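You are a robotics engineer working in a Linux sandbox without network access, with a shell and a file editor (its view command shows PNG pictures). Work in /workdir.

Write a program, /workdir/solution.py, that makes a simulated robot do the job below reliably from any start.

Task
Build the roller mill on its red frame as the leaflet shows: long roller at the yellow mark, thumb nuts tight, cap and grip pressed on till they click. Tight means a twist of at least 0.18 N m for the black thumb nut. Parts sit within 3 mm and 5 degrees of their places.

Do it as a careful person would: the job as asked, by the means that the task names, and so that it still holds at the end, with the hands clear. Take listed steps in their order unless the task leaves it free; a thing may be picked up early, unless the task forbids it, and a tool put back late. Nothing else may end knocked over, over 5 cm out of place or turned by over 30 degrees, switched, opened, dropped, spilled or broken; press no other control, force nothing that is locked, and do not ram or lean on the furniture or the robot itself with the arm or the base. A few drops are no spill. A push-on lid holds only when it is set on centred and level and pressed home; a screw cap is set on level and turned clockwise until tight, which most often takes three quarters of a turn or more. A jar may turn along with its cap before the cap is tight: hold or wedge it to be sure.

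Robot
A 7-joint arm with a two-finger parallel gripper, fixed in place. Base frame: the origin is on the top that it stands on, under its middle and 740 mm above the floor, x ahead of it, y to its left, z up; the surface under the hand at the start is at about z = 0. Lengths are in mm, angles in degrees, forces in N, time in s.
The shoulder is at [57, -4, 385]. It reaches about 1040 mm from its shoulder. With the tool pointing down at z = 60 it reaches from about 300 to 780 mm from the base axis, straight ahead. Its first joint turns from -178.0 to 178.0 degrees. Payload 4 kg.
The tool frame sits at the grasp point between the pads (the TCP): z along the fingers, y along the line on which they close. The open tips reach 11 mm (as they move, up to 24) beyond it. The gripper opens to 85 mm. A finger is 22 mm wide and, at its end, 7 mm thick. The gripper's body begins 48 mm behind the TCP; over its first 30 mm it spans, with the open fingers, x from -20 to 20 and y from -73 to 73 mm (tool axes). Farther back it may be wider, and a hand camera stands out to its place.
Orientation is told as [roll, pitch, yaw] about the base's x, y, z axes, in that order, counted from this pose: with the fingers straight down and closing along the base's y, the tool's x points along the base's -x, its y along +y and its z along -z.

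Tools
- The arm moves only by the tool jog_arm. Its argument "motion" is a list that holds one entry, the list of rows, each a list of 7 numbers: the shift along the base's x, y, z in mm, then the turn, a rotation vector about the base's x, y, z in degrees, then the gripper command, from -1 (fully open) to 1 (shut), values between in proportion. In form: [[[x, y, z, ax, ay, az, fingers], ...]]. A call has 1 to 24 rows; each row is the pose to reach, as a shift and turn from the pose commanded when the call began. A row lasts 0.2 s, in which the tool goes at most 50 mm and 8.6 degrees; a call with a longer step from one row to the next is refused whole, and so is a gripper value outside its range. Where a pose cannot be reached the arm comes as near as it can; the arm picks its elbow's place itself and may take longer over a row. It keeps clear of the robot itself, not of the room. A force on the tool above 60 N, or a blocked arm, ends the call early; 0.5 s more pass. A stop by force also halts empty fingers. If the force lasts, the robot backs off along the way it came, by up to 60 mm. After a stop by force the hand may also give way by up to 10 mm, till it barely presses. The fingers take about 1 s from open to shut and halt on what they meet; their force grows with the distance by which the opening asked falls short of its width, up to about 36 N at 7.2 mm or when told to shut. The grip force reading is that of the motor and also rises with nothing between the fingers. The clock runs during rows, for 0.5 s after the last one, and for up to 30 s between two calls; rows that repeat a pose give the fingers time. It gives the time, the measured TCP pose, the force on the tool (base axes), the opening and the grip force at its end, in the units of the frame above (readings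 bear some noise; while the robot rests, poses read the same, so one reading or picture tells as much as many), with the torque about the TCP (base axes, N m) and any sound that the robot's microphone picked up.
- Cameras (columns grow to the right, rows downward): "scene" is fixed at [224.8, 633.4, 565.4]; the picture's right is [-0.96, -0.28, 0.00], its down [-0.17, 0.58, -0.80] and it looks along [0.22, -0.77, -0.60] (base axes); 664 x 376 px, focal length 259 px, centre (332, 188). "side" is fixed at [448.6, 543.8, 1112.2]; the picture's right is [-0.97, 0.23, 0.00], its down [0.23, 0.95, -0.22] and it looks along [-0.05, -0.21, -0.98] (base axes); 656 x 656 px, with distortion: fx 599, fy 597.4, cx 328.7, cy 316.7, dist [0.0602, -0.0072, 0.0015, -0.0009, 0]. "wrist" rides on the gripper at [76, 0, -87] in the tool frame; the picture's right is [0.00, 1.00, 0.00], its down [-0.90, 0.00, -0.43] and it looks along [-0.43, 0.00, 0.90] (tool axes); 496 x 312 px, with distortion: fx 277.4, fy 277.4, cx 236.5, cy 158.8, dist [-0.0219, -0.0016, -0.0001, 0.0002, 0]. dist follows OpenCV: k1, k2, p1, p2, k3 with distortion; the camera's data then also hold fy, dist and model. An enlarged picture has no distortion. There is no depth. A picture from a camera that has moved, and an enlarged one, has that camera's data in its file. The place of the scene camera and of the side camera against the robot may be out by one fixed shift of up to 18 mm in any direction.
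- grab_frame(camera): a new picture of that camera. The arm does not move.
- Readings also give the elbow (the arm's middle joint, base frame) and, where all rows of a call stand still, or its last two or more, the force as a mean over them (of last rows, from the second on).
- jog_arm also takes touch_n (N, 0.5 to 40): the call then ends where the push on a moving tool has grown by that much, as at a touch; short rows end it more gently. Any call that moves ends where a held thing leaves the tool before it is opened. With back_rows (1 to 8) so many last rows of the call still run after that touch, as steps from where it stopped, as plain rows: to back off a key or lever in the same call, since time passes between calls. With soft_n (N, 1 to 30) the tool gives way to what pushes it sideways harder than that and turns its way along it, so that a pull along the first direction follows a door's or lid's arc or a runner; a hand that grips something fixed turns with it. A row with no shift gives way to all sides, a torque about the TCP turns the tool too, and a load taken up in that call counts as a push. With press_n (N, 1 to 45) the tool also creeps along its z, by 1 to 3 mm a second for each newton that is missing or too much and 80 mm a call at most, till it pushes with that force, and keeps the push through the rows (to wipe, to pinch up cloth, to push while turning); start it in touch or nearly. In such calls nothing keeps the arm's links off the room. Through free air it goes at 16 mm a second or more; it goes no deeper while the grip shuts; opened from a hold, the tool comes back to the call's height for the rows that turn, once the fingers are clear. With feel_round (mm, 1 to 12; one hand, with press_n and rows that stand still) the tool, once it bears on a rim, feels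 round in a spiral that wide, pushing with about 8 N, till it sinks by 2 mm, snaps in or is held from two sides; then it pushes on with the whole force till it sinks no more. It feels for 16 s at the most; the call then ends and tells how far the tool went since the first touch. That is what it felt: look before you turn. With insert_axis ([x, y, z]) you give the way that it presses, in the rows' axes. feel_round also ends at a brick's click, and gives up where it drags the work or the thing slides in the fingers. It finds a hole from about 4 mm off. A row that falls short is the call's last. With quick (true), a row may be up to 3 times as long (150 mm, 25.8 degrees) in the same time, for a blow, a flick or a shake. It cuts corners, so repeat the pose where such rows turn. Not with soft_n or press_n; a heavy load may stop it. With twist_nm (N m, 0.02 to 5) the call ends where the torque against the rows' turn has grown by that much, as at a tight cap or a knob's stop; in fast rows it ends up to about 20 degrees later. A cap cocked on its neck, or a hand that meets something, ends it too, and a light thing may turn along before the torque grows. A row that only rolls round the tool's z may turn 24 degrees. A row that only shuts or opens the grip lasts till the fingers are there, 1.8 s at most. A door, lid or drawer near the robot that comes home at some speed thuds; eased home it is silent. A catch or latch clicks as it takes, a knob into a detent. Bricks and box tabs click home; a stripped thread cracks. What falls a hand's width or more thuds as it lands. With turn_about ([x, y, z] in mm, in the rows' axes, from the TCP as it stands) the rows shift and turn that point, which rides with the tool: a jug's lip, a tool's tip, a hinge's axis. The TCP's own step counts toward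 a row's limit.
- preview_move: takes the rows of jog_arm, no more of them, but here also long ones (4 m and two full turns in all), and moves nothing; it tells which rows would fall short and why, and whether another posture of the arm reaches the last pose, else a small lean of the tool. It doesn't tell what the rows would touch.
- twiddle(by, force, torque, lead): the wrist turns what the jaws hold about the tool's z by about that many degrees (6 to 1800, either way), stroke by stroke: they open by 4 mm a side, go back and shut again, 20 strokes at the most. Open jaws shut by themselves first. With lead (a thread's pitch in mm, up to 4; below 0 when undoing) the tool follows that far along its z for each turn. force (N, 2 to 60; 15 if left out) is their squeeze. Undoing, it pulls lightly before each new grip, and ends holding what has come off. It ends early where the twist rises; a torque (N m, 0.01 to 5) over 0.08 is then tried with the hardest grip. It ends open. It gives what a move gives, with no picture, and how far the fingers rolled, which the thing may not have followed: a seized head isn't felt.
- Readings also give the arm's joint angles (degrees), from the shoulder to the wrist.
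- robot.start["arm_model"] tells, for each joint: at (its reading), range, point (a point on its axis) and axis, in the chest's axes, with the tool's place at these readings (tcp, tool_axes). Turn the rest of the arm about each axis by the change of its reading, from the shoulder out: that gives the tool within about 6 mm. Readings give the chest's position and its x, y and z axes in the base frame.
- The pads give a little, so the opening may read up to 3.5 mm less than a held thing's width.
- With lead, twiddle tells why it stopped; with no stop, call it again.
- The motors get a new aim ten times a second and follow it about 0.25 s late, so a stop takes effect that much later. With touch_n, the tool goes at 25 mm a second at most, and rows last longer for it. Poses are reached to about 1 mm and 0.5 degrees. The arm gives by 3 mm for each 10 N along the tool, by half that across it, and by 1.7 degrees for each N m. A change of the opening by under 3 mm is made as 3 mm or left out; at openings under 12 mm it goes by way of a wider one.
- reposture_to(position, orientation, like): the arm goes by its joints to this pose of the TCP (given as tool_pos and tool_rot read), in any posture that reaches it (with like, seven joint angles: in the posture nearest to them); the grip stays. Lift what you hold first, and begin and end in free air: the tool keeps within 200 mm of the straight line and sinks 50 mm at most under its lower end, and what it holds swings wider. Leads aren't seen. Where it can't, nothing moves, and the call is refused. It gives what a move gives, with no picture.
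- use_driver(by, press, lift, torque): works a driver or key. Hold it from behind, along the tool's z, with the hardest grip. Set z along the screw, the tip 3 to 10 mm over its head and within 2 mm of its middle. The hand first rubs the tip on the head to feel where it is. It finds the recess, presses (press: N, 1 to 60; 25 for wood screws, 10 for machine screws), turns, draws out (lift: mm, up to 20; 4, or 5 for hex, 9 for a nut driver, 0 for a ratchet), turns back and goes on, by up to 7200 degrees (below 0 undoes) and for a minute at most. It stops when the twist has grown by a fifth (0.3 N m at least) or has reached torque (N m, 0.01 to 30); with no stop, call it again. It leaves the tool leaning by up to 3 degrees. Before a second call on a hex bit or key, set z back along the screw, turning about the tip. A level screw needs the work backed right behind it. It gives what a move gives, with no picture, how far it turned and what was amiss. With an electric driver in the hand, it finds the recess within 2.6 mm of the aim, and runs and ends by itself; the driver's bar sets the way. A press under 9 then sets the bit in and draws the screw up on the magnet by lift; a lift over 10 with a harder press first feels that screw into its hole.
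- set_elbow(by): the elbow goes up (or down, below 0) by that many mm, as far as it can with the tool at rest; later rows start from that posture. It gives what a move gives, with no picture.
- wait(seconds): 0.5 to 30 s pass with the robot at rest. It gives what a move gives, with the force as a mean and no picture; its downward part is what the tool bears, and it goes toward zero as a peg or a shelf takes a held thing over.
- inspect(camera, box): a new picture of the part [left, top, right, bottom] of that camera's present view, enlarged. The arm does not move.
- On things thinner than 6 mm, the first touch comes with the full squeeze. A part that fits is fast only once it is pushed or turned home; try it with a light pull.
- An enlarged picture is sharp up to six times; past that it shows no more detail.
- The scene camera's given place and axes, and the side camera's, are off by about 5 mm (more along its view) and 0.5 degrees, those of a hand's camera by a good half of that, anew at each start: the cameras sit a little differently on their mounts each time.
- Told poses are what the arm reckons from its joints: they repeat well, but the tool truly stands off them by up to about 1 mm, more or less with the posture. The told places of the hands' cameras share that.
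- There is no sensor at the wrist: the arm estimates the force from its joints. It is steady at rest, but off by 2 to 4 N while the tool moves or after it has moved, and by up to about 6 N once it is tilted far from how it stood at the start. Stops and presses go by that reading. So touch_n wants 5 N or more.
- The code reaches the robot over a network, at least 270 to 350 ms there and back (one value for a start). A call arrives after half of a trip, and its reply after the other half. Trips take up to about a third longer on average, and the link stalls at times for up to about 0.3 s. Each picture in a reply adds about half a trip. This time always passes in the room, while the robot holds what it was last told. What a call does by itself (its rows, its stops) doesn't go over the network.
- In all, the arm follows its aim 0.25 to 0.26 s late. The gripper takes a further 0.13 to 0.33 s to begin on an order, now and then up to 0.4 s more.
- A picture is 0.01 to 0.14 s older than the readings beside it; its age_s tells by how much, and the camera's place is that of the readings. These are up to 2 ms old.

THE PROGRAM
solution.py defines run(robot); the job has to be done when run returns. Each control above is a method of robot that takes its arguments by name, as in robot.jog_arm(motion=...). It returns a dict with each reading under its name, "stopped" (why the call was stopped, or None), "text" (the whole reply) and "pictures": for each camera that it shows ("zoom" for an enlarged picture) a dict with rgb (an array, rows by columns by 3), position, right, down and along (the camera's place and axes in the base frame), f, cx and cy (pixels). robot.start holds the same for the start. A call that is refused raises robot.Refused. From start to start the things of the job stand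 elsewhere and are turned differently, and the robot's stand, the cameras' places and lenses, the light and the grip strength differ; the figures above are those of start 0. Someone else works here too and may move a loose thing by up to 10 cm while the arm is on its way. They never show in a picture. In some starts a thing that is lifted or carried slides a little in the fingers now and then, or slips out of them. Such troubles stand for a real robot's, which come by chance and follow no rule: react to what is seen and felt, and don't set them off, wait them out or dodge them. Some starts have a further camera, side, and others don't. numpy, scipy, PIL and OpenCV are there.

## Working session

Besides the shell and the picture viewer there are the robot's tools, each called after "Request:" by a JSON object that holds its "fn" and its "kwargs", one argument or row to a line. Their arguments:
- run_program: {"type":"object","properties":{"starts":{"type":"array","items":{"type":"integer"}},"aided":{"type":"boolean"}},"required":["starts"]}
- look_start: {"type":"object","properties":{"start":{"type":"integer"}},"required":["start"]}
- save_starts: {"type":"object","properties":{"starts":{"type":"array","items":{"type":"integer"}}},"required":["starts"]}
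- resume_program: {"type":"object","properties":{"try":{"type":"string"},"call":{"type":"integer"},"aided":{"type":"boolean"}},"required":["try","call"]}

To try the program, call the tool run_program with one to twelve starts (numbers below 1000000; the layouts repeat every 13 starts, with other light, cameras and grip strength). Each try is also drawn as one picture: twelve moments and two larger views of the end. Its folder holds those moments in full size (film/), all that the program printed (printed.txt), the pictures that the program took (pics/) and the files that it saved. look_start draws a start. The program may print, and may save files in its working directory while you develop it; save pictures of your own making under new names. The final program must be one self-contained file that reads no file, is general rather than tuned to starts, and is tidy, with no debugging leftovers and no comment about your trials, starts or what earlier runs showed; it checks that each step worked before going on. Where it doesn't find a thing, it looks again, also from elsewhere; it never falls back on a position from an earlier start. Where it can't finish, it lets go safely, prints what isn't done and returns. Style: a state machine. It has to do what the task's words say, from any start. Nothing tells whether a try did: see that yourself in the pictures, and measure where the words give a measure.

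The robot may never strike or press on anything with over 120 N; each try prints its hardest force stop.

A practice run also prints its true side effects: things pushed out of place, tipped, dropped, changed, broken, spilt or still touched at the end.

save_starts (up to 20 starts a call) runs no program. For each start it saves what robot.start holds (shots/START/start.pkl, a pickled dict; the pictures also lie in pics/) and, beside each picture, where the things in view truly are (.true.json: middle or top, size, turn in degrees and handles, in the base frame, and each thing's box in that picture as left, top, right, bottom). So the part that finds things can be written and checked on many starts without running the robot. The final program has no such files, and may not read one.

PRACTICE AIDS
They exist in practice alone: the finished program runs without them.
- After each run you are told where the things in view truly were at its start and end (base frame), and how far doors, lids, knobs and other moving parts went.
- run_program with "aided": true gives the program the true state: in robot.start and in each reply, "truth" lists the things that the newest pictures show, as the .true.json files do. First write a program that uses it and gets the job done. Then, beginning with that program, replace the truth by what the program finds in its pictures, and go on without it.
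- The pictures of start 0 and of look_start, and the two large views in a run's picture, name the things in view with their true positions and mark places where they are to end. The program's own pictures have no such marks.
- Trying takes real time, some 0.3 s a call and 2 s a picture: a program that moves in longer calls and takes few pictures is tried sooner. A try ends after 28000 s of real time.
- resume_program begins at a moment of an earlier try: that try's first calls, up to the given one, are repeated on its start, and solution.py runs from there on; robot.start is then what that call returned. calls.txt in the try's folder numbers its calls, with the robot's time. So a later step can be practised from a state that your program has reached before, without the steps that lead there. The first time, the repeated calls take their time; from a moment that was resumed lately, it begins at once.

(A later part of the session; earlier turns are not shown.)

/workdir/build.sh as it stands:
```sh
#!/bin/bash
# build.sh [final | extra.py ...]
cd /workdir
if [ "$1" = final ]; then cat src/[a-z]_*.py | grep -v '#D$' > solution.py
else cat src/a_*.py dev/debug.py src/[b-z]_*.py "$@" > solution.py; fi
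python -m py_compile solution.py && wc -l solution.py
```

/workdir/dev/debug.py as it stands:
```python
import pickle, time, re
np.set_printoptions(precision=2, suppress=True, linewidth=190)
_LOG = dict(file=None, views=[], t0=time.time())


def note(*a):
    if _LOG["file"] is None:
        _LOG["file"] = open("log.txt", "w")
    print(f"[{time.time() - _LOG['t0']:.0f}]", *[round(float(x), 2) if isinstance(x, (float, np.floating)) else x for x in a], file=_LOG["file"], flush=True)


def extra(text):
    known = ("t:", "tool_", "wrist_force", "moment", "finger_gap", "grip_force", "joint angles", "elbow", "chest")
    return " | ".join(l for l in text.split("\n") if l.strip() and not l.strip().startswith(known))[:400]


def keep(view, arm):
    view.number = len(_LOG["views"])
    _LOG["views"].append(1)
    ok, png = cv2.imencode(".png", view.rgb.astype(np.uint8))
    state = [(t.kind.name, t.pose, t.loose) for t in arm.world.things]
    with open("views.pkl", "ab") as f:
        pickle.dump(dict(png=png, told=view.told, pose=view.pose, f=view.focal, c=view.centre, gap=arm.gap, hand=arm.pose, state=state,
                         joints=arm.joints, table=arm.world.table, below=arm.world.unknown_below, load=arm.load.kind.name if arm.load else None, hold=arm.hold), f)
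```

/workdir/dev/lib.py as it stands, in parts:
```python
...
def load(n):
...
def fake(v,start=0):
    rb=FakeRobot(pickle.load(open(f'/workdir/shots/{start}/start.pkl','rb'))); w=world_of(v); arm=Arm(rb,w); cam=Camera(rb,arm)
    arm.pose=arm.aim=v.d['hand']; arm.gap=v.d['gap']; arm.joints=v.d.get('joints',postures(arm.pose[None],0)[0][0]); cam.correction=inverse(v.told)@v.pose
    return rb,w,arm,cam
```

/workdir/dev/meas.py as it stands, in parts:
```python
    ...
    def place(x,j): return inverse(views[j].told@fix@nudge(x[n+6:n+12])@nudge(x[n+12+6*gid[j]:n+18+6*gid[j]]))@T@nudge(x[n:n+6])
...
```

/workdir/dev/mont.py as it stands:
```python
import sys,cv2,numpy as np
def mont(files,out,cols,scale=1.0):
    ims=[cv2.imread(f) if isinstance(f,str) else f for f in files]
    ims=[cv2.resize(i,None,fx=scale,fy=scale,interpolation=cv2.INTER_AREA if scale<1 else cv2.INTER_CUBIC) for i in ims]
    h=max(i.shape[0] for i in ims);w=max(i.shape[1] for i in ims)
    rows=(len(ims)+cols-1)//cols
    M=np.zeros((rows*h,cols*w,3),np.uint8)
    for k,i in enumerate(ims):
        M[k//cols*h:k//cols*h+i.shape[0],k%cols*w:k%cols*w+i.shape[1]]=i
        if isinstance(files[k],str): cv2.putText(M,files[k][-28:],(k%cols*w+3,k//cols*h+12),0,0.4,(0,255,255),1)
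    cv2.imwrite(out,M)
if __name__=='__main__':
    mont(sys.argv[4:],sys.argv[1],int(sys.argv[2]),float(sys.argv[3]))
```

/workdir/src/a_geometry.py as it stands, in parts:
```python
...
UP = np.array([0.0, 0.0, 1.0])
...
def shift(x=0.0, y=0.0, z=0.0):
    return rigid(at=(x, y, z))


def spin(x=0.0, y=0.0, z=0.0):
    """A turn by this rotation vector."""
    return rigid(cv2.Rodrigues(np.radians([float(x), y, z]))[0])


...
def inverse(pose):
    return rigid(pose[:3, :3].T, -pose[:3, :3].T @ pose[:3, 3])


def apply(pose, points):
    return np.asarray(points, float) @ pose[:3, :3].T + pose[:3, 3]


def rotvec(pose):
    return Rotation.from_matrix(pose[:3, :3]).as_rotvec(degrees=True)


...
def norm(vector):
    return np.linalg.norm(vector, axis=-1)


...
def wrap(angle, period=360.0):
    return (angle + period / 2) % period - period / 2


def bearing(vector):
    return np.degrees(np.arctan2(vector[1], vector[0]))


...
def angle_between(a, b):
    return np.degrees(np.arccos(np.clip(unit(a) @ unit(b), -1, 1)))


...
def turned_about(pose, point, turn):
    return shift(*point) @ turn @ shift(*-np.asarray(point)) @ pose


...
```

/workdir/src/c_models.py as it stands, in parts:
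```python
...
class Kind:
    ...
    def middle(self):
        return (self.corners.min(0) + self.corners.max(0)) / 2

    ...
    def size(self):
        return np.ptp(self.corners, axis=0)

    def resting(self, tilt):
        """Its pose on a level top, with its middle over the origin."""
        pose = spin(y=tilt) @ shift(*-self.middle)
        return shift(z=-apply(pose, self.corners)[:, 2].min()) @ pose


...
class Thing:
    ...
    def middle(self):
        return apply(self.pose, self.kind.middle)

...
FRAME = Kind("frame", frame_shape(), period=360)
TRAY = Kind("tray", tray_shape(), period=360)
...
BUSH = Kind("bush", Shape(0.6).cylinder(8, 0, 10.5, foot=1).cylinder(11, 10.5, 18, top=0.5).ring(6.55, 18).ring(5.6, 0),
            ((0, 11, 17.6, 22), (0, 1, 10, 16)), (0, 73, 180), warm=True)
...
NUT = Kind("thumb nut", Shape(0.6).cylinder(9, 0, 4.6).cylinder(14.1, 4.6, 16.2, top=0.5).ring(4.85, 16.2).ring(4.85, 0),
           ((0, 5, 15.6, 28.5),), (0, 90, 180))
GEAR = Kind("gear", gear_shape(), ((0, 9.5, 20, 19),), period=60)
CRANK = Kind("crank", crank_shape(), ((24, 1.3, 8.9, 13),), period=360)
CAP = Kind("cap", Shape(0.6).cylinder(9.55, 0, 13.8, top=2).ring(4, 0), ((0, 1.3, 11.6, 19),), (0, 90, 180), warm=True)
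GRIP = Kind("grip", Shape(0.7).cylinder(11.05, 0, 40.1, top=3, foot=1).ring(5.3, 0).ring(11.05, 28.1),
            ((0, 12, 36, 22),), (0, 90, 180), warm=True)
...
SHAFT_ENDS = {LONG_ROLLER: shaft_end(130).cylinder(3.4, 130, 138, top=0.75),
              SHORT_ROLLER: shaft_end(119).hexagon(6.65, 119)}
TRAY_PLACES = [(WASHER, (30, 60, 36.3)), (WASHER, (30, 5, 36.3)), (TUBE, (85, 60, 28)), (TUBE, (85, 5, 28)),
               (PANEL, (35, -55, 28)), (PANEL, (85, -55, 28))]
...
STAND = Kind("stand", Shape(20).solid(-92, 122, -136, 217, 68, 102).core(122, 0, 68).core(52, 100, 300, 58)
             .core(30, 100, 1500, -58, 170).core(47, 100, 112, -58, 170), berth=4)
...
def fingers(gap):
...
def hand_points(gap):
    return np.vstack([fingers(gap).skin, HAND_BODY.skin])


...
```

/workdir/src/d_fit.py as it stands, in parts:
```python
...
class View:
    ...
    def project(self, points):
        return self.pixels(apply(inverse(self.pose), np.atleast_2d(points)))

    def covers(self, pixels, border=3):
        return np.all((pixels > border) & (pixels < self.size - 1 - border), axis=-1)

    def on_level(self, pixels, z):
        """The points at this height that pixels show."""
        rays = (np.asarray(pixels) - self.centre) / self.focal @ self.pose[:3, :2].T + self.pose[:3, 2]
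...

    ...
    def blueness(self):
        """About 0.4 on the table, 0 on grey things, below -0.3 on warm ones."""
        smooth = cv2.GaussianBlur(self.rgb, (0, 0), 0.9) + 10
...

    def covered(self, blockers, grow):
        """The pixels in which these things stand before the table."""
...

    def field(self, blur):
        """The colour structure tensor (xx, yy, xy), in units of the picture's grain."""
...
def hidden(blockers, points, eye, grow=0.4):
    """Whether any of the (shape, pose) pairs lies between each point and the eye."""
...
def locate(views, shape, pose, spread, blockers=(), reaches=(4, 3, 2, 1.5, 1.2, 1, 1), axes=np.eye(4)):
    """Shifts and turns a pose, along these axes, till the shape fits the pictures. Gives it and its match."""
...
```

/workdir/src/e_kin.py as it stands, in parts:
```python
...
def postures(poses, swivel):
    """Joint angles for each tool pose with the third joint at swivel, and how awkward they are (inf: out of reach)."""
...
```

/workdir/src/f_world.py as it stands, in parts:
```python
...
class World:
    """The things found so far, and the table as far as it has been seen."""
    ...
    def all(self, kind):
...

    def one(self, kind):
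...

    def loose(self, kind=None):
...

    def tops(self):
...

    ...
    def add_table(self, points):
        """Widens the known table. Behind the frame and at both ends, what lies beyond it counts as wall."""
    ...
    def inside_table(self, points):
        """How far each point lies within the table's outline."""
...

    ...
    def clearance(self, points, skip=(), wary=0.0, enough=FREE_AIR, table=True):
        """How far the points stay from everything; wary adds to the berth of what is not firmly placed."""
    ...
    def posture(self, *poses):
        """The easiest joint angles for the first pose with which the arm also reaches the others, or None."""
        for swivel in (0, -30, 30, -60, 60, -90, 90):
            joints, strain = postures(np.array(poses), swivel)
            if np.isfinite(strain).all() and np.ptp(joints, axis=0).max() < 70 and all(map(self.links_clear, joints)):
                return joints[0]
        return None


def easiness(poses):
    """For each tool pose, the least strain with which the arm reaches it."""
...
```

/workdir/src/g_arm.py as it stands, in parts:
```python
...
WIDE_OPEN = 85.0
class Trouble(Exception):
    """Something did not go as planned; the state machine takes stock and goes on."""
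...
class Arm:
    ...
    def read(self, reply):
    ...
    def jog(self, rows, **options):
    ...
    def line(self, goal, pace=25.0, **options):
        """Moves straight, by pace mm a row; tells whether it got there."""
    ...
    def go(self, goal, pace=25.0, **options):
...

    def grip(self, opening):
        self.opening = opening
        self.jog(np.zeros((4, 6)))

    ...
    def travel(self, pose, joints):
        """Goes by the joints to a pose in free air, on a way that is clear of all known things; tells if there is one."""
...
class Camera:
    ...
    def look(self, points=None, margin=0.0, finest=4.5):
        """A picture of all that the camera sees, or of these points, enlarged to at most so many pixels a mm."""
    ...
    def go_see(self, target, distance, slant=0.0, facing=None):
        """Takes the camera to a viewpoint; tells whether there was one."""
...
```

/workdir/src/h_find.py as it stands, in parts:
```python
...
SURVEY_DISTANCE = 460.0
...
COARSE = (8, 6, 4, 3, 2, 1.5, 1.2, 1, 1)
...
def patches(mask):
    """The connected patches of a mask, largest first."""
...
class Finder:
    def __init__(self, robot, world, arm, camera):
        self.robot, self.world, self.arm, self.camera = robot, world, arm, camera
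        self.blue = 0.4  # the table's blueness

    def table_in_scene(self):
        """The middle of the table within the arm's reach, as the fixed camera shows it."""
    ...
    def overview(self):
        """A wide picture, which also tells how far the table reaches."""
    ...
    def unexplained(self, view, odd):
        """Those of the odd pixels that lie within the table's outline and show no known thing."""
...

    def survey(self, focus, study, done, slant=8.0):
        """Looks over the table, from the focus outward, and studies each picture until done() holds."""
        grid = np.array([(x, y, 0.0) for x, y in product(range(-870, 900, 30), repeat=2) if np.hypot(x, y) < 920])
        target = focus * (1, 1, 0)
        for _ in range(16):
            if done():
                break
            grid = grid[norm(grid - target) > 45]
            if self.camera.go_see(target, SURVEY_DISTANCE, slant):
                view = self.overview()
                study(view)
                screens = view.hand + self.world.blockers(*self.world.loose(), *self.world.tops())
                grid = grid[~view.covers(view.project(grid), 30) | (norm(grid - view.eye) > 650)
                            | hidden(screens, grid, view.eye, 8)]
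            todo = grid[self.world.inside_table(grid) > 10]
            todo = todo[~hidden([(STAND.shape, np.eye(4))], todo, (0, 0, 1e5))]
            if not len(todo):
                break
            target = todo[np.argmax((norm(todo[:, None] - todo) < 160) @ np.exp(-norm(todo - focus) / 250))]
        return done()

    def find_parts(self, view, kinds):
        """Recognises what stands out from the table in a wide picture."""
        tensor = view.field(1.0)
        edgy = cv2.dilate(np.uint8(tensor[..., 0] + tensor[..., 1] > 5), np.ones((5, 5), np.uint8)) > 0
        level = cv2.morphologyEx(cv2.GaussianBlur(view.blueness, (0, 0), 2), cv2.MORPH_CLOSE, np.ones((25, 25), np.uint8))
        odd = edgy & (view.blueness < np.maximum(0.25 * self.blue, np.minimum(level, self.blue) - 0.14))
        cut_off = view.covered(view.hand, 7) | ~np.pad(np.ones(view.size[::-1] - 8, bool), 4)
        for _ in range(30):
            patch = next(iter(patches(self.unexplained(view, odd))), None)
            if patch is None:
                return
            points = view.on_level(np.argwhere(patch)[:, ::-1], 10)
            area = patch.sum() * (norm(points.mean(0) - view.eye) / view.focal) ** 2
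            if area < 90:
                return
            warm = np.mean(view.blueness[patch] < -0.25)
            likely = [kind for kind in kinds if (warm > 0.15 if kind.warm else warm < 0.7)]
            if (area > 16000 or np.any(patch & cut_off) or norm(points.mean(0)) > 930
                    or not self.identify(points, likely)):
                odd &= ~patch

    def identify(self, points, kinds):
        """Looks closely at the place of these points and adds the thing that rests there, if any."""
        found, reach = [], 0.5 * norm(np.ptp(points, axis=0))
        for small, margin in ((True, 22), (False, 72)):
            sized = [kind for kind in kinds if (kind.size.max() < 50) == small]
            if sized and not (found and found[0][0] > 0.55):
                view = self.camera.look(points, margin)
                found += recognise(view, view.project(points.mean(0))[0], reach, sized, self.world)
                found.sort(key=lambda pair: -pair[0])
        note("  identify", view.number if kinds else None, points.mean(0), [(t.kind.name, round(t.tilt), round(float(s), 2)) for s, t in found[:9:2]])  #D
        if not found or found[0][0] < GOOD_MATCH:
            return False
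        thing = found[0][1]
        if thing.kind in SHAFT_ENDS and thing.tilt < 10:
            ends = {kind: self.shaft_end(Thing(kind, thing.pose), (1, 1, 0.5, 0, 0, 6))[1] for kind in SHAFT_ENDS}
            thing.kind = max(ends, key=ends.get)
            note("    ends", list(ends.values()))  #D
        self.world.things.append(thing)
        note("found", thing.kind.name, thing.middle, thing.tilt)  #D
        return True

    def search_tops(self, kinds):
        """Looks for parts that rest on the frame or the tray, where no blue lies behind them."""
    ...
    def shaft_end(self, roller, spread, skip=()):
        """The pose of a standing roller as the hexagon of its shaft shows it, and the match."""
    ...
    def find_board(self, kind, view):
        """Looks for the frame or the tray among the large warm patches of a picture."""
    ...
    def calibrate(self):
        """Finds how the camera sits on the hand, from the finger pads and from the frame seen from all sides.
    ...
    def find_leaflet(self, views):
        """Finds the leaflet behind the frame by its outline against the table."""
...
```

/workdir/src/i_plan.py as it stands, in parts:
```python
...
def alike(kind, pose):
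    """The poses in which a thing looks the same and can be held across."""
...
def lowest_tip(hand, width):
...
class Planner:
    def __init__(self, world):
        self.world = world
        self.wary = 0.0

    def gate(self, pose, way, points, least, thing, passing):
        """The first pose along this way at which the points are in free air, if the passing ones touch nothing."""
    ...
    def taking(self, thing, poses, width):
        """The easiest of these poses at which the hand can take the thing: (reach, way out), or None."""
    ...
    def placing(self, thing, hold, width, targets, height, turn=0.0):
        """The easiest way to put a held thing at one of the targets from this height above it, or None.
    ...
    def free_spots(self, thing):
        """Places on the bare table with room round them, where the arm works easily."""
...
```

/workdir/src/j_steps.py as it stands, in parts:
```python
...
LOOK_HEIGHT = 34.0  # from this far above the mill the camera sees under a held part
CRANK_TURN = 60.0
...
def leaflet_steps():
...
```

View /workdir/view/a.png

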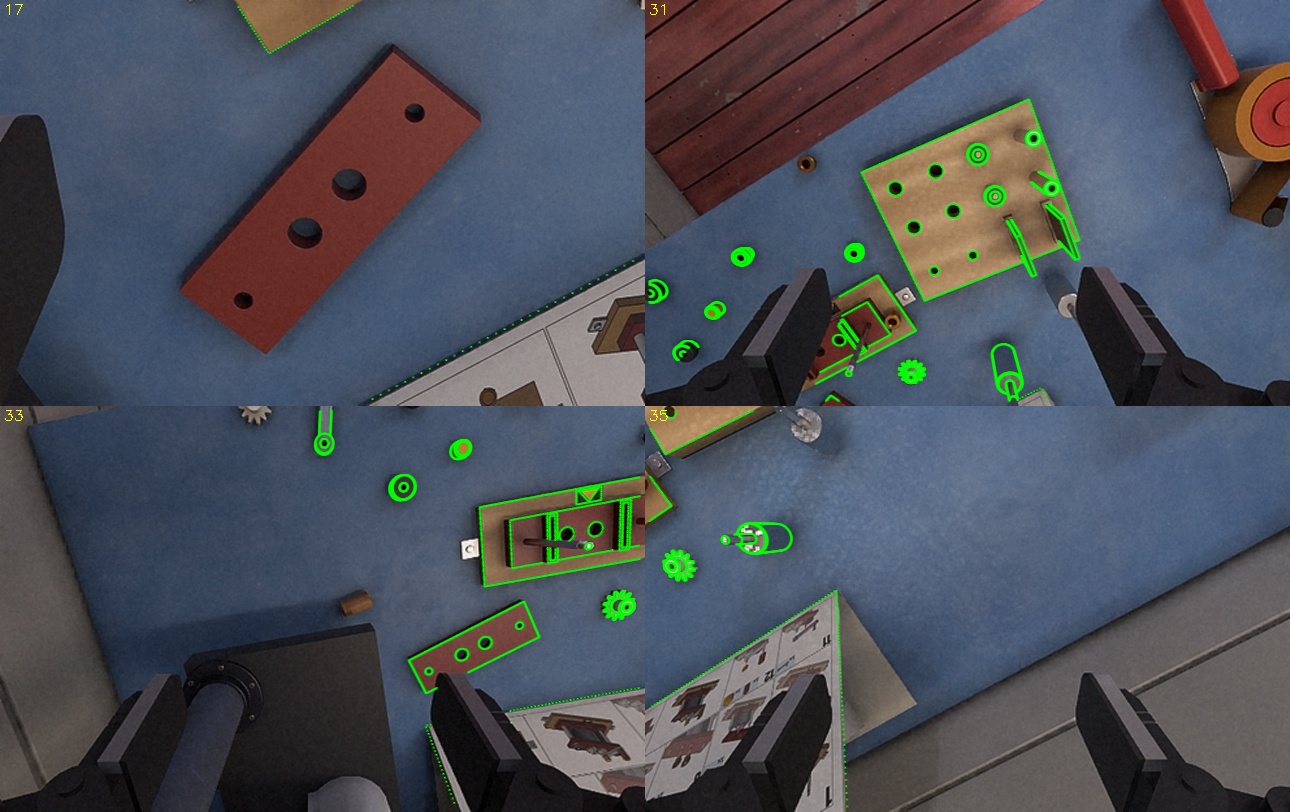

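```bash
cd /workdir; python - <<'E'
import re
p='src/h_find.py'; s=open(p).read()
old=s[s.index('    def survey(self'):s.index('    def identify(self')]
new='''    def survey(self, focus, study, done, slant=8.0):
        """Looks over the table, from the focus outward, and studies each picture until done() holds."""
        grid = np.array([(x, y, 0.0) for x, y in product(range(-870, 900, 30), repeat=2) if np.hypot(x, y) < 920])
        target, visited, self.leads = focus * (1, 1, 0), [], []
        while not done() and target is not None and len(visited) < 20:
            visited.append(target)
            grid = grid[norm(grid - target) > 45]
            if self.camera.go_see(target, SURVEY_DISTANCE, slant):
                view = self.overview()
                study(view)
                screens = view.hand + self.world.blockers(*self.world.loose(), *self.world.tops())
                grid = grid[~view.covers(view.project(grid), 30) | (norm(grid - view.eye) > 650)
                            | hidden(screens, grid, view.eye, 8)]
            todo = grid[self.world.inside_table(grid) > 10]
            todo = todo[~hidden([(STAND.shape, np.eye(4))], todo, (0, 0, 1e5))]
            if len(todo):
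                target = todo[np.argmax((norm(todo[:, None] - todo) < 160) @ np.exp(-norm(todo - focus) / 250))]
            else:
                settled = np.array(visited + [thing.middle * (1, 1, 0) for thing in self.world.loose()])
                target = min((lead for lead in self.leads if norm(settled - lead).min() > 40),
                             key=lambda lead: norm(lead - focus), default=None)
        return done()

    def find_parts(self, view, kinds):
        """Recognises what stands out from the table in a wide picture; what stays unclear becomes a lead."""
        tensor = view.field(1.0)
        edgy = cv2.dilate(np.uint8(tensor[..., 0] + tensor[..., 1] > 5), np.ones((5, 5), np.uint8)) > 0
        level = cv2.morphologyEx(cv2.GaussianBlur(view.blueness, (0, 0), 2), cv2.MORPH_CLOSE, np.ones((25, 25), np.uint8))
        odd = edgy & (view.blueness < np.maximum(0.25 * self.blue, np.minimum(level, self.blue) - 0.14))
        cut_off = view.covered(view.hand, 7) | ~np.pad(np.ones(view.size[::-1] - 8, bool), 4)
        for _ in range(30):
            patch = next(iter(patches(self.unexplained(view, odd))), None)
            if patch is None or not kinds():
                return
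            points = view.on_level(np.argwhere(patch)[:, ::-1], 10)
            area = patch.sum() * (norm(points.mean(0) - view.eye) / view.focal) ** 2
            if area < 90:
                return
            warm = np.mean(view.blueness[patch] < -0.25)
            likely = [kind for kind in kinds() if (warm > 0.15 if kind.warm else warm < 0.7)]
            if area > 16000 or norm(points.mean(0)) > 930:
                odd &= ~patch
            elif np.any(patch & cut_off) or not self.identify(points, likely):
                self.leads.append(points.mean(0) * (1, 1, 0))
                odd &= ~patch

'''
s=s.replace(old,new)
s=s.replace('''        self.blue = 0.4  # the table's blueness
''','''        self.blue = 0.4  # the table's blueness
        self.leads = []  # places that are worth a second look
''')
open(p,'w').write(s)

p='src/g_arm.py'; s=open(p).read()
s=s.replace('''    def grip(self, opening):''','''    def settle(self, goal):
        """Goes to a pose and takes out the error that the readings still show."""
        self.go(goal, 4, touch_n=12)
        for _ in range(3):
            if norm((goal - self.pose)[:3, 3]) > 0.15:
                self.go(goal @ inverse(self.pose) @ self.aim)

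    def grip(self, opening):''')
open(p,'w').write(s)
p='src/i_plan.py'; s=open(p).read()
s=s.replace('''        self.wary = 0.0

''','''        self.wary = 0.0  # the extra room left to loose things
        self.taken = ()  # the thing that the plan is about

''',1)
open(p,'w').write(s)
E
cat > src/k_mill.py <<'E'
# ---------------------------------------------------------------- the mill as it grows


class Mill:
    def __init__(self, world, camera, finder):
        self.world, self.camera, self.finder = world, camera, finder
        self.steps = leaflet_steps()

    @property
    def frame(self):
        return self.world.one(FRAME)

    def next_step(self):
        return next((step for step in self.steps if step.thing is None), None)

    def missing(self):
        """The kinds of which too few are known."""
        return [kind for kind in dict.fromkeys(step.kind for step in self.steps)
                if len(self.world.all(kind)) < sum(step.kind is kind for step in self.steps)]

    def carrier(self, step):
        return step.carrier.thing if step.carrier else self.frame

    def seats(self, step):
        """The poses in which a step's part is in place."""
        seat = self.carrier(step).pose @ shift(*step.at) @ spin(z=30 * (step.kind is CRANK))
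        if step.kind is CRANK:
            return [min((seat @ spin(z=turn) for turn in range(0, 360, 60)), key=lambda pose: abs(self.crank_error(pose)))]
        return [seat @ spin(z=turn) for turn in range(0, 360, step.kind.period or 15)]

    def yaw(self, pose):
        return bearing((inverse(self.frame.pose) @ pose)[:3, 0])

    def crank_error(self, pose):
        return wrap(self.yaw(pose) - CRANK_TURN)

    def move_to(self, pose):
        """Corrects the frame's pose, and with it that of all that is built on it."""
        change = pose @ inverse(self.frame.pose)
        for thing in [self.frame] + [step.thing for step in self.steps if step.thing]:
            thing.pose = change @ thing.pose

    def refit(self):
        """Finds the frame anew from where the hand stands, as the arm's own error differs from place to place."""
        view = self.camera.look(self.frame.corners, 8)
        pose, match = locate([view], FRAME.shape, self.frame.pose, (1, 1, 0.7, 0, 0, 0.3), self.world.blockers(self.frame), COARSE[2:])
        note("  frame", view.number, "match", match, "by", (pose - self.frame.pose)[:3, 3], rotvec(pose @ inverse(self.frame.pose)), "z", pose[2, 3])  #D
        if match > 0.25:
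            self.move_to(pose)

    def sight(self, step):
        """Looks closely at the hole, slot or pin that takes a step's part."""
        carrier, seat = self.carrier(step), self.seats(step)[0]
        if carrier.kind in SHAFT_ENDS:
            pose, match = self.finder.shaft_end(carrier, (1, 1, 0, 0, 0, 6))
        else:
            outline = apply(seat, step.kind.corners * (1, 1, 0) + UP * min(step.entry, 126 - seat[2, 3] + 1e3 * (step.kind is GRIP)))
            view = self.camera.look(outline, 8, 7)
            spread = (0.5, 0.5, 0, 0, 0, 2 if carrier.kind is CRANK else 0)
            pose, match = locate([view], carrier.kind.shape, carrier.pose, spread, self.world.blockers(carrier), COARSE[1:])
        note("  sight", len(_LOG["views"]) - 1, carrier.kind.name, "match", match, "by", (pose - carrier.pose)[:3, 3], rotvec(pose @ inverse(carrier.pose)))  #D
        if match > 0.25 and carrier is self.frame:
            self.move_to(pose)
        elif match > 0.25:
            carrier.pose = pose

    def holds(self, step, thing):
        """Whether the picture shows a part in its place."""
        view = self.camera.look(thing.corners, 8)
        blockers = self.world.blockers(thing)
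        pose, match = locate([view], thing.kind.shape, thing.pose, (0.5, 0.5, 2, 0.5, 0.5, 3), blockers, COARSE[1:])
        off = apply(pose, thing.kind.middle) - thing.middle
        note("  check", view.number, step.name, "match", match, "by", off, rotvec(pose @ inverse(thing.pose)))  #D
        if match < 0.3 or norm(off) > 2.5:
            return False
        thing.pose = locate([view], thing.kind.shape, thing.pose, (0.5, 0.5, 0, 0, 0, 3), blockers, COARSE[1:])[0]
        return True


E
cat > src/l_job.py <<'E'
# ---------------------------------------------------------------- the state machine

SEARCH_HEIGHT = 380.0
TOUCH = 8.0
MOST_TROUBLES = 25


class State(Enum):
    FIND_ROOM = auto()
    FIND_PARTS = auto()
    PLAN = auto()
    TAKE = auto()
    PUT_DOWN = auto()
    FIT = auto()
    CHECK = auto()
    RECOVER = auto()
    FINISH = auto()
    DONE = auto()


class Job:
    def __init__(self, robot):
        self.robot, self.world = robot, World()
        self.arm = Arm(robot, self.world)
        self.camera = Camera(robot, self.arm)
        self.finder = Finder(robot, self.world, self.arm, self.camera)
        self.mill = Mill(self.world, self.camera, self.finder)
        self.planner = Planner(self.world)
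        self.step = self.move = self.focus = None
        self.troubles = 0

    def run(self):
        state = State.FIND_ROOM
        while state is not State.DONE:
            note("STATE", state.name, self.step.name if self.step else "")  #D
            mark(self, state)  #D
            try:
                state = getattr(self, state.name.lower())()
            except Trouble as trouble:
                note("TROUBLE", trouble)  #D
                print(f"{self.step.name if self.step else 'Survey'}: {trouble}")
                self.troubles += 1
                state = State.RECOVER if self.troubles < MOST_TROUBLES else State.FINISH

    def find_room(self):
        """Finds the frame, the leaflet and the tray, and calibrates the hand camera."""
        world, finder = self.world, self.finder
        self.arm.line(shift(z=max(0, SEARCH_HEIGHT - self.arm.pose[2, 3])) @ self.arm.aim)
        if not finder.survey(finder.table_in_scene(), lambda view: finder.find_board(FRAME, view), lambda: world.one(FRAME)):
            raise Trouble("the frame was not found")
        finder.find_leaflet(finder.calibrate())
        self.focus = self.mill.frame.middle
        beside = apply(self.mill.frame.pose, (280, 0, 0))
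        if not finder.survey(beside, lambda view: finder.find_board(TRAY, view), lambda: world.one(TRAY)):
            raise Trouble("the tray was not found")
        world.things += [Thing(kind, world.one(TRAY).pose @ shift(*place)) for kind, place in TRAY_PLACES]
        return State.FIND_PARTS

    def find_parts(self):
        """Searches until every part is known, so that none is knocked over unseen."""
        finder, missing = self.finder, self.mill.missing
        self.arm.grip(WIDE_OPEN)
        for slant in (8, 28):
            if not finder.survey(self.focus, lambda view: finder.find_parts(view, missing), lambda: not missing(), slant):
                finder.search_tops(missing)
        self.world.unknown_below = 0.0
        return State.PLAN

    def plan(self):
        """Chooses the part for the next step and the way to take it."""
        self.step = self.mill.next_step()
        if self.step is None:
            return State.FINISH
        seats = self.mill.seats(self.step)
        moves = []
        for thing in sorted(self.world.loose(self.step.kind), key=lambda thing: (round(thing.tilt / 45), norm(thing.middle - seats[0][:3, 3]))):
            moves.append(self.planner.plan(thing, self.step, seats))
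            if moves[-1] and not moves[-1].stage:
                break
        self.move = min(filter(None, moves), key=lambda move: bool(move.stage), default=None)
        if self.move is None:
            print(f"There is no {self.step.kind.name} that the hand can take.")
            return State.FINISH
        note("  plan", self.move.thing.middle, "tilt", self.move.thing.tilt, "lean", angle_between(self.move.reach.pose[:3, 2], -UP), "stage" if self.move.stage else "direct", "wary", self.planner.wary)  #D
        return State.TAKE

    def take(self):
        """Looks at the part from close by, grips it and lifts it."""
        arm, move, thing = self.arm, self.move, self.move.thing
        arm.grip(move.reach.opening)
        if not arm.travel(move.reach.gate, move.reach.joints):
            raise Trouble("there is no free way to the part")
        before = copy(thing)
        if not self.finder.refit(thing):
            self.lose(thing)
            raise Trouble("the part is no longer there")
        if norm(thing.corners - before.corners).max() > 6:
            return State.PLAN
        change = thing.pose @ inverse(before.pose)
        arm.go(change @ move.reach.gate)
        arm.go(change @ move.reach.pose, 4, touch_n=10)
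        self.camera.look(thing.corners, 8)  #D
        arm.grip(0)
        if not move.width - 4.5 < arm.gap < move.width + 2:
            raise Trouble("the fingers did not close on the part")
        hold = inverse(arm.pose) @ thing.pose
        arm.load, arm.hold = thing, shift(y=-apply(hold, thing.kind.middle)[1]) @ hold
        self.look_at_load()  #D
        arm.go(change @ move.way_out, 4, touch_n=15)
        self.look_at_load()
        return State.PUT_DOWN if move.stage else State.FIT

    def look_at_load(self):
        """Measures how the part sits in the fingers."""
        arm, thing = self.arm, self.arm.load
        if arm.gap < self.move.width - 4.5:
            raise Trouble("the part slipped out of the fingers")
        view = self.camera.look(thing.corners, 8, 7)
        blockers = self.world.blockers(thing)
        spread = (1.5, 0.4, 0.4, 0.5, 1.5, 4 if thing.kind is GEAR else 1)
        pose, match = locate([view], thing.kind.shape, thing.pose, spread, blockers, COARSE, arm.pose)
        note("  load", view.number, thing.kind.name, "match", match, "by", (apply(pose, thing.kind.middle) - thing.middle) @ arm.pose[:3, :3], rotvec(pose @ inverse(thing.pose)) @ arm.pose[:3, :3], "gap", arm.gap)  #D
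        if match > 0.25:
            thing.pose, arm.hold = pose, inverse(arm.pose) @ pose

    def carry(self, targets, height, turn=0.0):
        """Brings the load over one of the targets; gives the planned reach, or None if this hold serves for none."""
        arm = self.arm
        reach = self.planner.placing(arm.load, arm.hold, self.move.width, targets, height, turn)
        if reach and not arm.travel(reach.gate, reach.joints):
            raise Trouble("there is no free way for the part")
        return reach

    def let_go(self, reach):
        arm = self.arm
        arm.grip(reach.opening)
        thing, arm.load = arm.load, None
        arm.go(shift(z=reach.gate[2, 3] - arm.aim[2, 3]) @ arm.aim, 4, touch_n=15)
        return thing

    def put_down(self):
        """Sets the part down on the table, to take it again in a better way."""
        arm = self.arm
        reach = self.carry(self.move.stage, 25)
        if not reach:
            raise Trouble("there is no place to put the part down")
        self.look_at_load()
        target = nearest(self.move.stage, arm.load.pose)
        arm.go(shift(z=6) @ target @ inverse(arm.hold), 4, touch_n=12)
        arm.line(shift(z=(reach.pose[2, 3] - 0.5) - arm.aim[2, 3]) @ arm.aim, 1, touch_n=6)
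        self.let_go(reach).pose = target
        return State.PLAN

    def fit(self):
        """Carries the part to the mill, lines it up by sight and lowers it into place."""
        arm, mill, step = self.arm, self.mill, self.step
        reach = self.carry(mill.seats(step), step.entry + LOOK_HEIGHT, step.turn)
        if not reach:
            raise Trouble("the part can't be fitted as it is held")
        above = (reach.pose @ arm.hold)[2, 3] - mill.seats(step)[0][2, 3]
        self.look_at_load()
        mill.refit()
        mill.sight(step)
        seat = nearest(mill.seats(step), arm.load.pose)
        arm.settle(shift(z=step.entry + 3) @ seat @ inverse(arm.hold))
        self.camera.look(apply(seat, step.kind.corners * (1, 1, 0) + UP * step.entry), 15)  #D
        if step.kind is NUT:
            self.screw_on(seat)
        elif step.kind in (GRIP, CAP):
            self.press_on(seat)
        elif step.kind is GEAR:
            seat = self.mesh(seat)
        else:
            self.lower(seat, above)
        step.thing = self.let_go(reach)
        step.thing.pose, step.thing.loose = seat, False
        return State.CHECK

    def lower(self, seat, above):
        """Lowers the load till it is this far above its seat, feeling for the way in where it catches."""
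        arm = self.arm
        for _ in range(3):
            arm.line(shift(z=seat[2, 3] + above - arm.load.pose[2, 3]) @ arm.aim, 1.5, touch_n=TOUCH)
            note("  lowered to", arm.load.pose[:3, 3] - seat[:3, 3], "above", above, "F", arm.force)  #D
            if arm.load.pose[2, 3] < seat[2, 3] + above + 1.5:
                return
            arm.jog(np.zeros((2, 6)), press_n=TOUCH, feel_round=3, insert_axis=[0, 0, -1])
            arm.aim = arm.pose
        raise Trouble("the part would not go in")

    def mesh(self, seat):
        """Slips a gear half onto its shaft, turns the shaft by it, and lowers it. Gives its new seat."""
        arm, mill = self.arm, self.mill
        self.lower(seat, 10)
        other = next((step.thing for step in mill.steps if step.kind is GEAR and step.thing), None)
        if other:
            turn = wrap(15 - mill.yaw(other.pose) - mill.yaw(seat), 30)
        else:
            turn = wrap(CRANK_TURN - 30 - mill.yaw(seat), 60)
        note("  turn gear by", turn)  #D
        arm.go(turned_about(arm.aim, seat[:3, 3], spin(z=turn)), 2)
        seat = seat @ spin(z=turn)
        roller = mill.carrier(self.step)
        roller.pose = roller.pose @ spin(z=turn)
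        self.lower(seat, 0)
        return seat

    def screw_on(self, seat):
        arm = self.arm
        arm.line(shift(z=-14) @ arm.aim, 0.7, touch_n=6)
        note("  nut rests at", arm.load.pose[:3, 3] - seat[:3, 3])  #D
        for _ in range(4):
            arm.read(self.robot.twiddle(by=1800, force=20, torque=0.3, lead=1.25))
            arm.aim = arm.pose
            note("  nut now at", arm.load.pose[:3, 3] - seat[:3, 3], arm.text[-400:])  #D
            self.camera.look(apply(seat, NUT.corners), 15)  #D
            if "twist" in arm.text or "tight" in arm.text:
                break

    def press_on(self, seat):
        arm = self.arm
        arm.heard_click = False
        arm.line(shift(z=seat[2, 3] - arm.load.pose[2, 3]) @ arm.aim, 1, touch_n=6)
        for force in (15, 25, 35):
            if not arm.heard_click:
                arm.jog(np.zeros((10, 6)), press_n=force)
                note("  pressed", force, arm.load.pose[:3, 3] - seat[:3, 3], arm.heard_click)  #D
        arm.aim = arm.pose
        arm.jog(np.zeros((1, 6)))

    def check(self):
        self.mill.holds(self.step, self.step.thing)
        return State.PLAN

    def lose(self, thing):
        self.world.things.remove(thing)
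        self.focus = thing.middle

    def recover(self):
        return State.FINISH

    def finish(self):
        self.camera.look()  #D
        for step in self.mill.steps:
            if step.thing is None:
                print(f"Not done: {step.name}")
        return State.DONE


def nearest(poses, pose):
    return min(poses, key=lambda each: norm(rotvec(each @ inverse(pose))) + norm((each - pose)[:2, 3]))


def run(robot):
    Job(robot).run()
E
cat >> dev/debug.py <<'E'
def mark(job, state):
    w = job.world
    idx = lambda t: None if t is None or t not in w.things else w.things.index(t)
    d = dict(state=state.name, things=[(t.kind.name, t.pose, t.loose) for t in w.things], table=w.table, below=w.unknown_below,
             steps=[idx(s.thing) for s in job.mill.steps], correction=job.camera.correction, mount=job.camera.mount, blue=job.finder.blue,
             calls=_LOG.get("calls", 0), hand=job.arm.pose, aim=job.arm.aim, opening=job.arm.opening, joints=job.arm.joints, gap=job.arm.gap, focus=job.focus)
    with open("marks.pkl", "ab") as f:
        pickle.dump(d, f)


E
./build.sh; head -5 runs/014_start3/calls.txt; ls runs/014_start3
```

```text
1766 solution.py
1 1.4 s jog_arm
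2 13.5 s reposture_to
3 13.8 s inspect
4 17.3 s inspect
5 19.6 s jog_arm
calls.txt
film
film.png
log.txt
pics
printed.txt
solution.py
views.pkl
```

```bash
cd /workdir; cat >> dev/debug.py <<'E'
RESUME = None


class Counted:
    def __init__(self, robot):
        self._robot, self.start, self.Refused = robot, dict(robot.start), robot.Refused
        if RESUME:
            _LOG["calls"] = RESUME["calls"]
            self.start["pictures"] = {"wrist": dict(RESUME["lens"], rgb=np.zeros((312, 496, 3), np.uint8))}
        _LOG["lens"] = {k: v for k, v in self.start["pictures"]["wrist"].items() if k != "rgb"}

    def __getattr__(self, name):
        def call(**kw):
            _LOG["calls"] = _LOG.get("calls", 0) + 1
            return getattr(self._robot, name)(**kw)
        return call


def restore(job, state):
    d = RESUME
    if not d:
        return state
    kinds = {k.name: k for k in globals().values() if isinstance(k, Kind)}
    w = job.world
    w.things = [Thing(kinds[n], p, l) for n, p, l in d["things"]]
    w.add_table(d["table"])
    w.unknown_below = d["below"]
    for s, i in zip(job.mill.steps, d["steps"]):
        s.thing = None if i is None else w.things[i]
    job.camera.correction, job.camera.mount, job.finder.blue, job.focus = d["correction"], d["mount"], d["blue"], d["focus"]
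    job.arm.aim, job.arm.opening = d["aim"], d["opening"]
    return State[d["state"]]


E
sed -i 's/calls=_LOG.get("calls", 0),/calls=_LOG.get("calls", 0), lens=_LOG["lens"], step=job.mill.next_step().name if job.mill.next_step() else "", /' dev/debug.py
python - <<'E'
p='/workdir/src/l_job.py'; s=open(p).read()
s=s.replace('''        state = State.FIND_ROOM
        while''','''        state = State.FIND_ROOM
        state = restore(self, state)  #D
        while''')
s=s.replace('''def run(robot):
''','''def run(robot):
    robot = Counted(robot)  #D
''')
open(p,'w').write(s)
E
cat > dev/res.py <<'E'
# res.py RUN_START [index]: lists the PLAN marks, or builds a solution that resumes at one
import sys,pickle,glob,base64,subprocess
a=sys.argv[1].split('_'); d=glob.glob(f'/workdir/runs/{int(a[0]):03d}_start{a[1]}*')[0]
M=[]
with open(d+'/marks.pkl','rb') as f:
    while True:
        try: M.append(pickle.load(f))
        except EOFError: break
if len(sys.argv)<3:
    print(' | '.join(f"{i}:{m['step']}@{m['calls']}" for i,m in enumerate(M) if m['state']=='PLAN'))
else:
    m=M[int(sys.argv[2])]
    open('/tmp/res.py','w').write('import base64\nRESUME = pickle.loads(base64.b64decode(%r))\n'%base64.b64encode(pickle.dumps(m)))
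    subprocess.run(['./build.sh','/tmp/res.py']+sys.argv[3:]); print('try',d.split('/')[-1],'call',m['calls'],m['state'],m['step'])
E
cat > dev/lg <<'E'
#!/bin/bash
# lg RUN_START [pattern] : the log without readings
d=$(ls -d /workdir/runs/$(printf %03d ${1%_*})_start${1#*_})
grep -v "   read" $d/log.txt | grep -vE "${2:-identify|travel|found|ends|mounting|pads|board|close|leaflet}" | cut -c1-${W:-190}
E
chmod +x dev/lg; ./build.sh
export OMP_NUM_THREADS=1; cat > dev/p1.py <<'E'
exec(open('dev/lib.py').read())
import time
for s in (0,3,6,10):
    v=load(f'14_{s}')[-1]; rb,w,arm,cam=fake(v,s); w.unknown_below=0
    mill=Mill(w,cam,None); pl=Planner(w); print('== start',s)
    for st in mill.steps:
        seats=mill.seats(st); t0=time.time(); res=[]
        for th in sorted(w.loose(st.kind),key=lambda t:(round(t.tilt/45),norm(t.middle-seats[0][:3,3]))):
            m=pl.plan(th,st,seats); res.append(m)
            if m and not m.stage: break
        m=min(filter(None,res),key=lambda m:bool(m.stage),default=None)
        if not res: print(st.name,'missing'); th=Thing(st.kind,seats[0]); w.things.append(th)
        elif m is None: print(st.name,'NONE',th.middle.round(),round(time.time()-t0,1))
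        else:
            th=m.thing; hold=inverse(m.reach.pose)@th.pose
            r=pl.placing(th,hold,m.width,m.stage or seats,25 if m.stage else st.entry+LOOK_HEIGHT,0 if m.stage else st.turn)
            print(f"{st.name[:28]:28s}",th.middle.round(),round(th.tilt),'stage' if m.stage else '','lean',round(angle_between(m.reach.pose[:3,2],-UP)),'->',r and round(angle_between(r.pose[:3,2],-UP)),'mid in tool',apply(hold,th.kind.middle).round(1),'above',r and round((r.pose@hold)[2,3]-(m.stage or seats)[0][2,3],1),'wary',pl.wary,round(time.time()-t0,1),'s')
        th.pose=seats[0]; th.loose=False; st.thing=th
E
timeout 550 python dev/p1.py
```

```text
1802 solution.py
```

```bash
cd /workdir; export OMP_NUM_THREADS=1; timeout 200 python -u dev/p1.py
```

```text
== start 0
bush at the marked side      [412. 331.   9.] 0  lean 0 -> 0 mid in tool [-0.   0.  26.2] above 1.0 wary 6.0 6.0 s
bush at the other side       [470. 322.   9.] 0  lean 0 -> 0 mid in tool [-0.  -0.  26.2] above 1.0 wary 6.0 1.2 s
cheek panel at the marked si [656. 201.  65.] 0  lean 0 -> 0 mid in tool [ 0.  -0.  34.6] above 0.0 wary 6.0 1.0 s
cheek panel at the other sid [706. 203.  65.] 0  lean 8 -> 8 mid in tool [ 3.2  0.  33. ] above 0.0 wary 6.0 1.2 s
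long roller                  [678.  78.  69.] 0  lean 0 -> 0 mid in tool [ 0.  -0.  32.4] above -0.0 wary 6.0 7.0 s
short roller                 [576. 136.  60.] 0  lean 0 -> 0 mid in tool [-0.   0.  41.9] above 0.0 wary 6.0 5.3 s
washer on the long roller    [648. 261.  40.] 0  lean 0 -> 0 mid in tool [ 0.   0.  21.6] above 1.0 wary 6.0 1.4 s
washer on the short roller   [645. 316.  40.] 0  lean 0 -> 0 mid in tool [-0.   0.  21.6] above 1.0 wary 6.0 0.9 s
spacer tube at the marked si [703. 263.  66.] 0  lean 0 -> 0 mid in tool [-0.   0.  37.4] above -0.0 wary 6.0 1.1 s
spacer tube at the other sid [700. 318.  66.] 0  lean 8 -> 8 mid in tool [-3.2 -0.  35.8] above -0.0 wary 6.0 0.6 s
bearing plate                [298.  46.   6.] 0  lean 23 -> 23 mid in tool [ 8.3  0.  16.9] above 0.0 wary 6.0 2.4 s
upper bush on the long rolle [267. 394.   9.] 0  lean 8 -> 8 mid in tool [ 0.7 -0.  24.7] above 4.5 wary 6.0 1.9 s
upper bush on the short roller NONE [413.  62.   9.] 4.6
```

```bash
cd /workdir; export OMP_NUM_THREADS=1; cat > dev/p2.py <<'E'
exec(open('dev/lib.py').read())
import time,cProfile,pstats
v=load('14_0')[-1]; rb,w,arm,cam=fake(v,0); w.unknown_below=0
mill=Mill(w,cam,None); pl=Planner(w)
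for lean in (90,105,120,127.5,135,142.5,150,180,-135):
    H=holds(BUSH,lean); print(lean,len(H),[(round(c,1),wd,apply(h,BUSH.middle).round(1).tolist()) for c,h,wd in H[:3]])
for st in mill.steps[:13]:
    th=min(w.loose(st.kind),key=lambda t:-t.tilt*0+t.tilt); th.pose=mill.seats(st)[0]; th.loose=False; st.thing=th
st=mill.steps[13]; print(st.name)
H=holds(NUT,0.0); print(len(H),[(round(c,1),wd,apply(h,NUT.middle).round(1).tolist()) for c,h,wd in H[:6]])
th=w.loose(NUT)[0]; c,h,wd=H[0]; pl.taken=(th,)
poses=np.array(mill.seats(st))@inverse(h)
print(easiness(poses).round(1))
print([round(w.clearance(apply(p,hand_points(round(wd+6))),(th,),0,5),1) for p in poses])
print([round(w.clearance(apply(p,hand_points(round(wd+8))),(th,),0,5),1) for p in poses])
t0=time.time(); print(pl.placing(th,h,wd,mill.seats(st),44,90), time.time()-t0)
for k in range(0,24,3):
    turned=[turned_about(poses[k],mill.seats(st)[0][:3,3],spin(z=a)) for a in (-90,-45,0,45,90)]
    print(k,postures(np.array(turned),0)[0][:,6].round(),w.posture(*turned))
E
timeout 200 python -u dev/p2.py
```

```text
90 24 [(np.float64(0.0), 22, [5.3, 0.0, 18.2]), (np.float64(0.3), 22, [9.3, 0.0, 18.2]), (np.float64(0.3), 22, [1.3, 0.0, 18.2])]
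105 24 [(np.float64(0.1), 22, [5.1, 0.0, 16.0]), (np.float64(0.3), 22, [5.1, 0.0, 17.5]), (np.float64(0.4), 22, [9.1, 0.0, 16.0])]
120 26 [(np.float64(0.2), 22, [4.6, 0.0, 15.4]), (np.float64(0.2), 22, [4.6, 0.0, 13.9]), (np.float64(0.5), 22, [8.6, 0.0, 15.4])]
127.5 26 [(np.float64(0.1), 22, [4.2, 0.0, 14.5]), (np.float64(0.3), 22, [4.2, 0.0, 13.0]), (np.float64(0.4), 22, [8.2, 0.0, 14.5])]
135 31 [(np.float64(0.1), 22, [3.7, 0.0, 13.6]), (np.float64(0.3), 22, [3.7, 0.0, 15.1]), (np.float64(0.4), 22, [7.7, 0.0, 13.6])]
142.5 31 [(np.float64(0.2), 22, [3.2, 0.0, 14.4]), (np.float64(0.2), 22, [3.2, 0.0, 12.9]), (np.float64(0.5), 22, [7.2, 0.0, 14.4])]
150 36 [(np.float64(0.0), 22, [2.6, 0.0, 13.8]), (np.float64(0.3), 22, [6.6, 0.0, 13.8]), (np.float64(0.3), 22, [-1.4, 0.0, 13.8])]
180 60 [(np.float64(0.0), 22, [0.0, 0.0, 15.6]), (np.float64(0.3), 22, [4.0, 0.0, 15.6]), (np.float64(0.3), 22, [-4.0, 0.0, 15.6])]
-135 31 [(np.float64(0.1), 22, [-3.7, 0.0, 13.6]), (np.float64(0.3), 22, [-3.7, 0.0, 15.1]), (np.float64(0.4), 22, [0.3, 0.0, 13.6])]
thumb nut at the marked side
50 [(np.float64(0.0), 28.5, [0.0, -0.0, 20.7]), (np.float64(0.3), 28.5, [4.0, -0.0, 20.7]), (np.float64(0.3), 28.5, [-4.0, -0.0, 20.7]), (np.float64(0.4), 28.5, [0.0, -0.0, 19.2]), (np.float64(0.4), 28.5, [0.0, -0.0, 21.7]), (np.float64(0.6), 28.5, [8.0, -0.0, 20.7])]
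[2.4 3.3 3.6 2.8 2.1 1.6 1.3 1.1 0.8 0.6 0.5 0.4 0.4 0.4 0.4 0.4 0.4 0.4 0.5 0.7 0.9 1.2 1.5 1.8]
[5, 5, 5, 5, 5, np.float64(3.0), np.float64(3.0), np.float64(3.0), 5, 5, 5, 5, 5, 5, 5, 5, 5, np.float64(3.0), np.float64(3.0), np.float64(3.0), 5, 5, 5, 5]
[5, 5, 5, 5, 5, np.float64(3.2), np.float64(3.2), np.float64(3.2), 5, 5, 5, 5, 5, 5, 5, 5, 5, np.float64(3.2), np.float64(3.2), np.float64(3.2), 5, 5, 5, 5]
None 9.542385816574097
0 [  64.  109.  154. -161. -116.] None
3 [ 109.  154. -161. -116.  -71.] None
6 [ 154. -161. -116.  -71.  -26.] None
9 [-161. -116.  -71.  -26.   19.] None
12 [-116.  -71.  -26.   19.   64.] None
15 [-71. -26.  19.  64. 109.] None
18 [-26.  19.  64. 109. 154.] None
21 [  19.   64.  109.  154. -161.] None
```

```bash
cd /workdir; export OMP_NUM_THREADS=1; sed -i 's/and np.ptp(joints, axis=0).max() < 70 and all/and np.all(np.ptp(joints, axis=0) < [70] * 6 + [200]) and all/' src/f_world.py
cat > dev/p2.py <<'E'
exec(open('dev/lib.py').read())
import time,cProfile,pstats
v=load('14_0')[-1]; rb,w,arm,cam=fake(v,0); w.unknown_below=0
mill=Mill(w,cam,None); pl=Planner(w)
th=[t for t in w.loose(BUSH) if t.tilt>90][0]
print(len(hand_points(30)),len(fingers(30).skin))
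sp=pl.free_spots(th); print(sp)
spot=sp[0]
rest=shift(*spot)@spin(z=bearing(spot)+90)@BUSH.resting(90)
pl.taken=(th,)
for lean in (120,127.5,135,142.5,150,-120,-135,-150):
    src=alike(BUSH,th.pose); tg=[rest@spin(z=t) for t in (0,180)]
    n=0
    for c,h,wd in holds(BUSH,lean):
        a=lowest_tip(src[0]@inverse(h),wd); b=[lowest_tip(t@inverse(h),wd) for t in tg]; k=np.argmin([(t@inverse(h))[2,2] for t in tg])
        if a>1.25 and b[k]>0.3:
            n+=1
            if n<3: print(lean,round(c,1),wd,round(a,1),round(b[k],1),'take',pl.taking(th,src@inverse(h),wd) is not None,'place',pl.placing(th,h,wd,tg,25) is not None, 'ease',easiness(src@inverse(h)).min().round(1),easiness(np.array([tg[k]@inverse(h)])).round(1), [round(w.clearance(apply(tg[k]@inverse(h),hand_points(g)),(th,),0,5),1) for g in (16,22,26)])
    print(lean,n,len(holds(BUSH,lean)),[wd for c,h,wd in holds(BUSH,lean)].count(16))
E
timeout 200 python -u dev/p2.py
```

```text
7657 5306
[array([517.15,  54.35,   0.  ]), array([609.63,  21.29,   0.  ]), array([341.85, 307.8 ,   0.  ]), array([429.74,  15.01,   0.  ])]
120 0 26 1
127.5 0 26 1
135 0 31 1
142.5 0 31 1
150 0 36 1
-120 0 26 1
-135 0 31 1
-150 0 36 1
```

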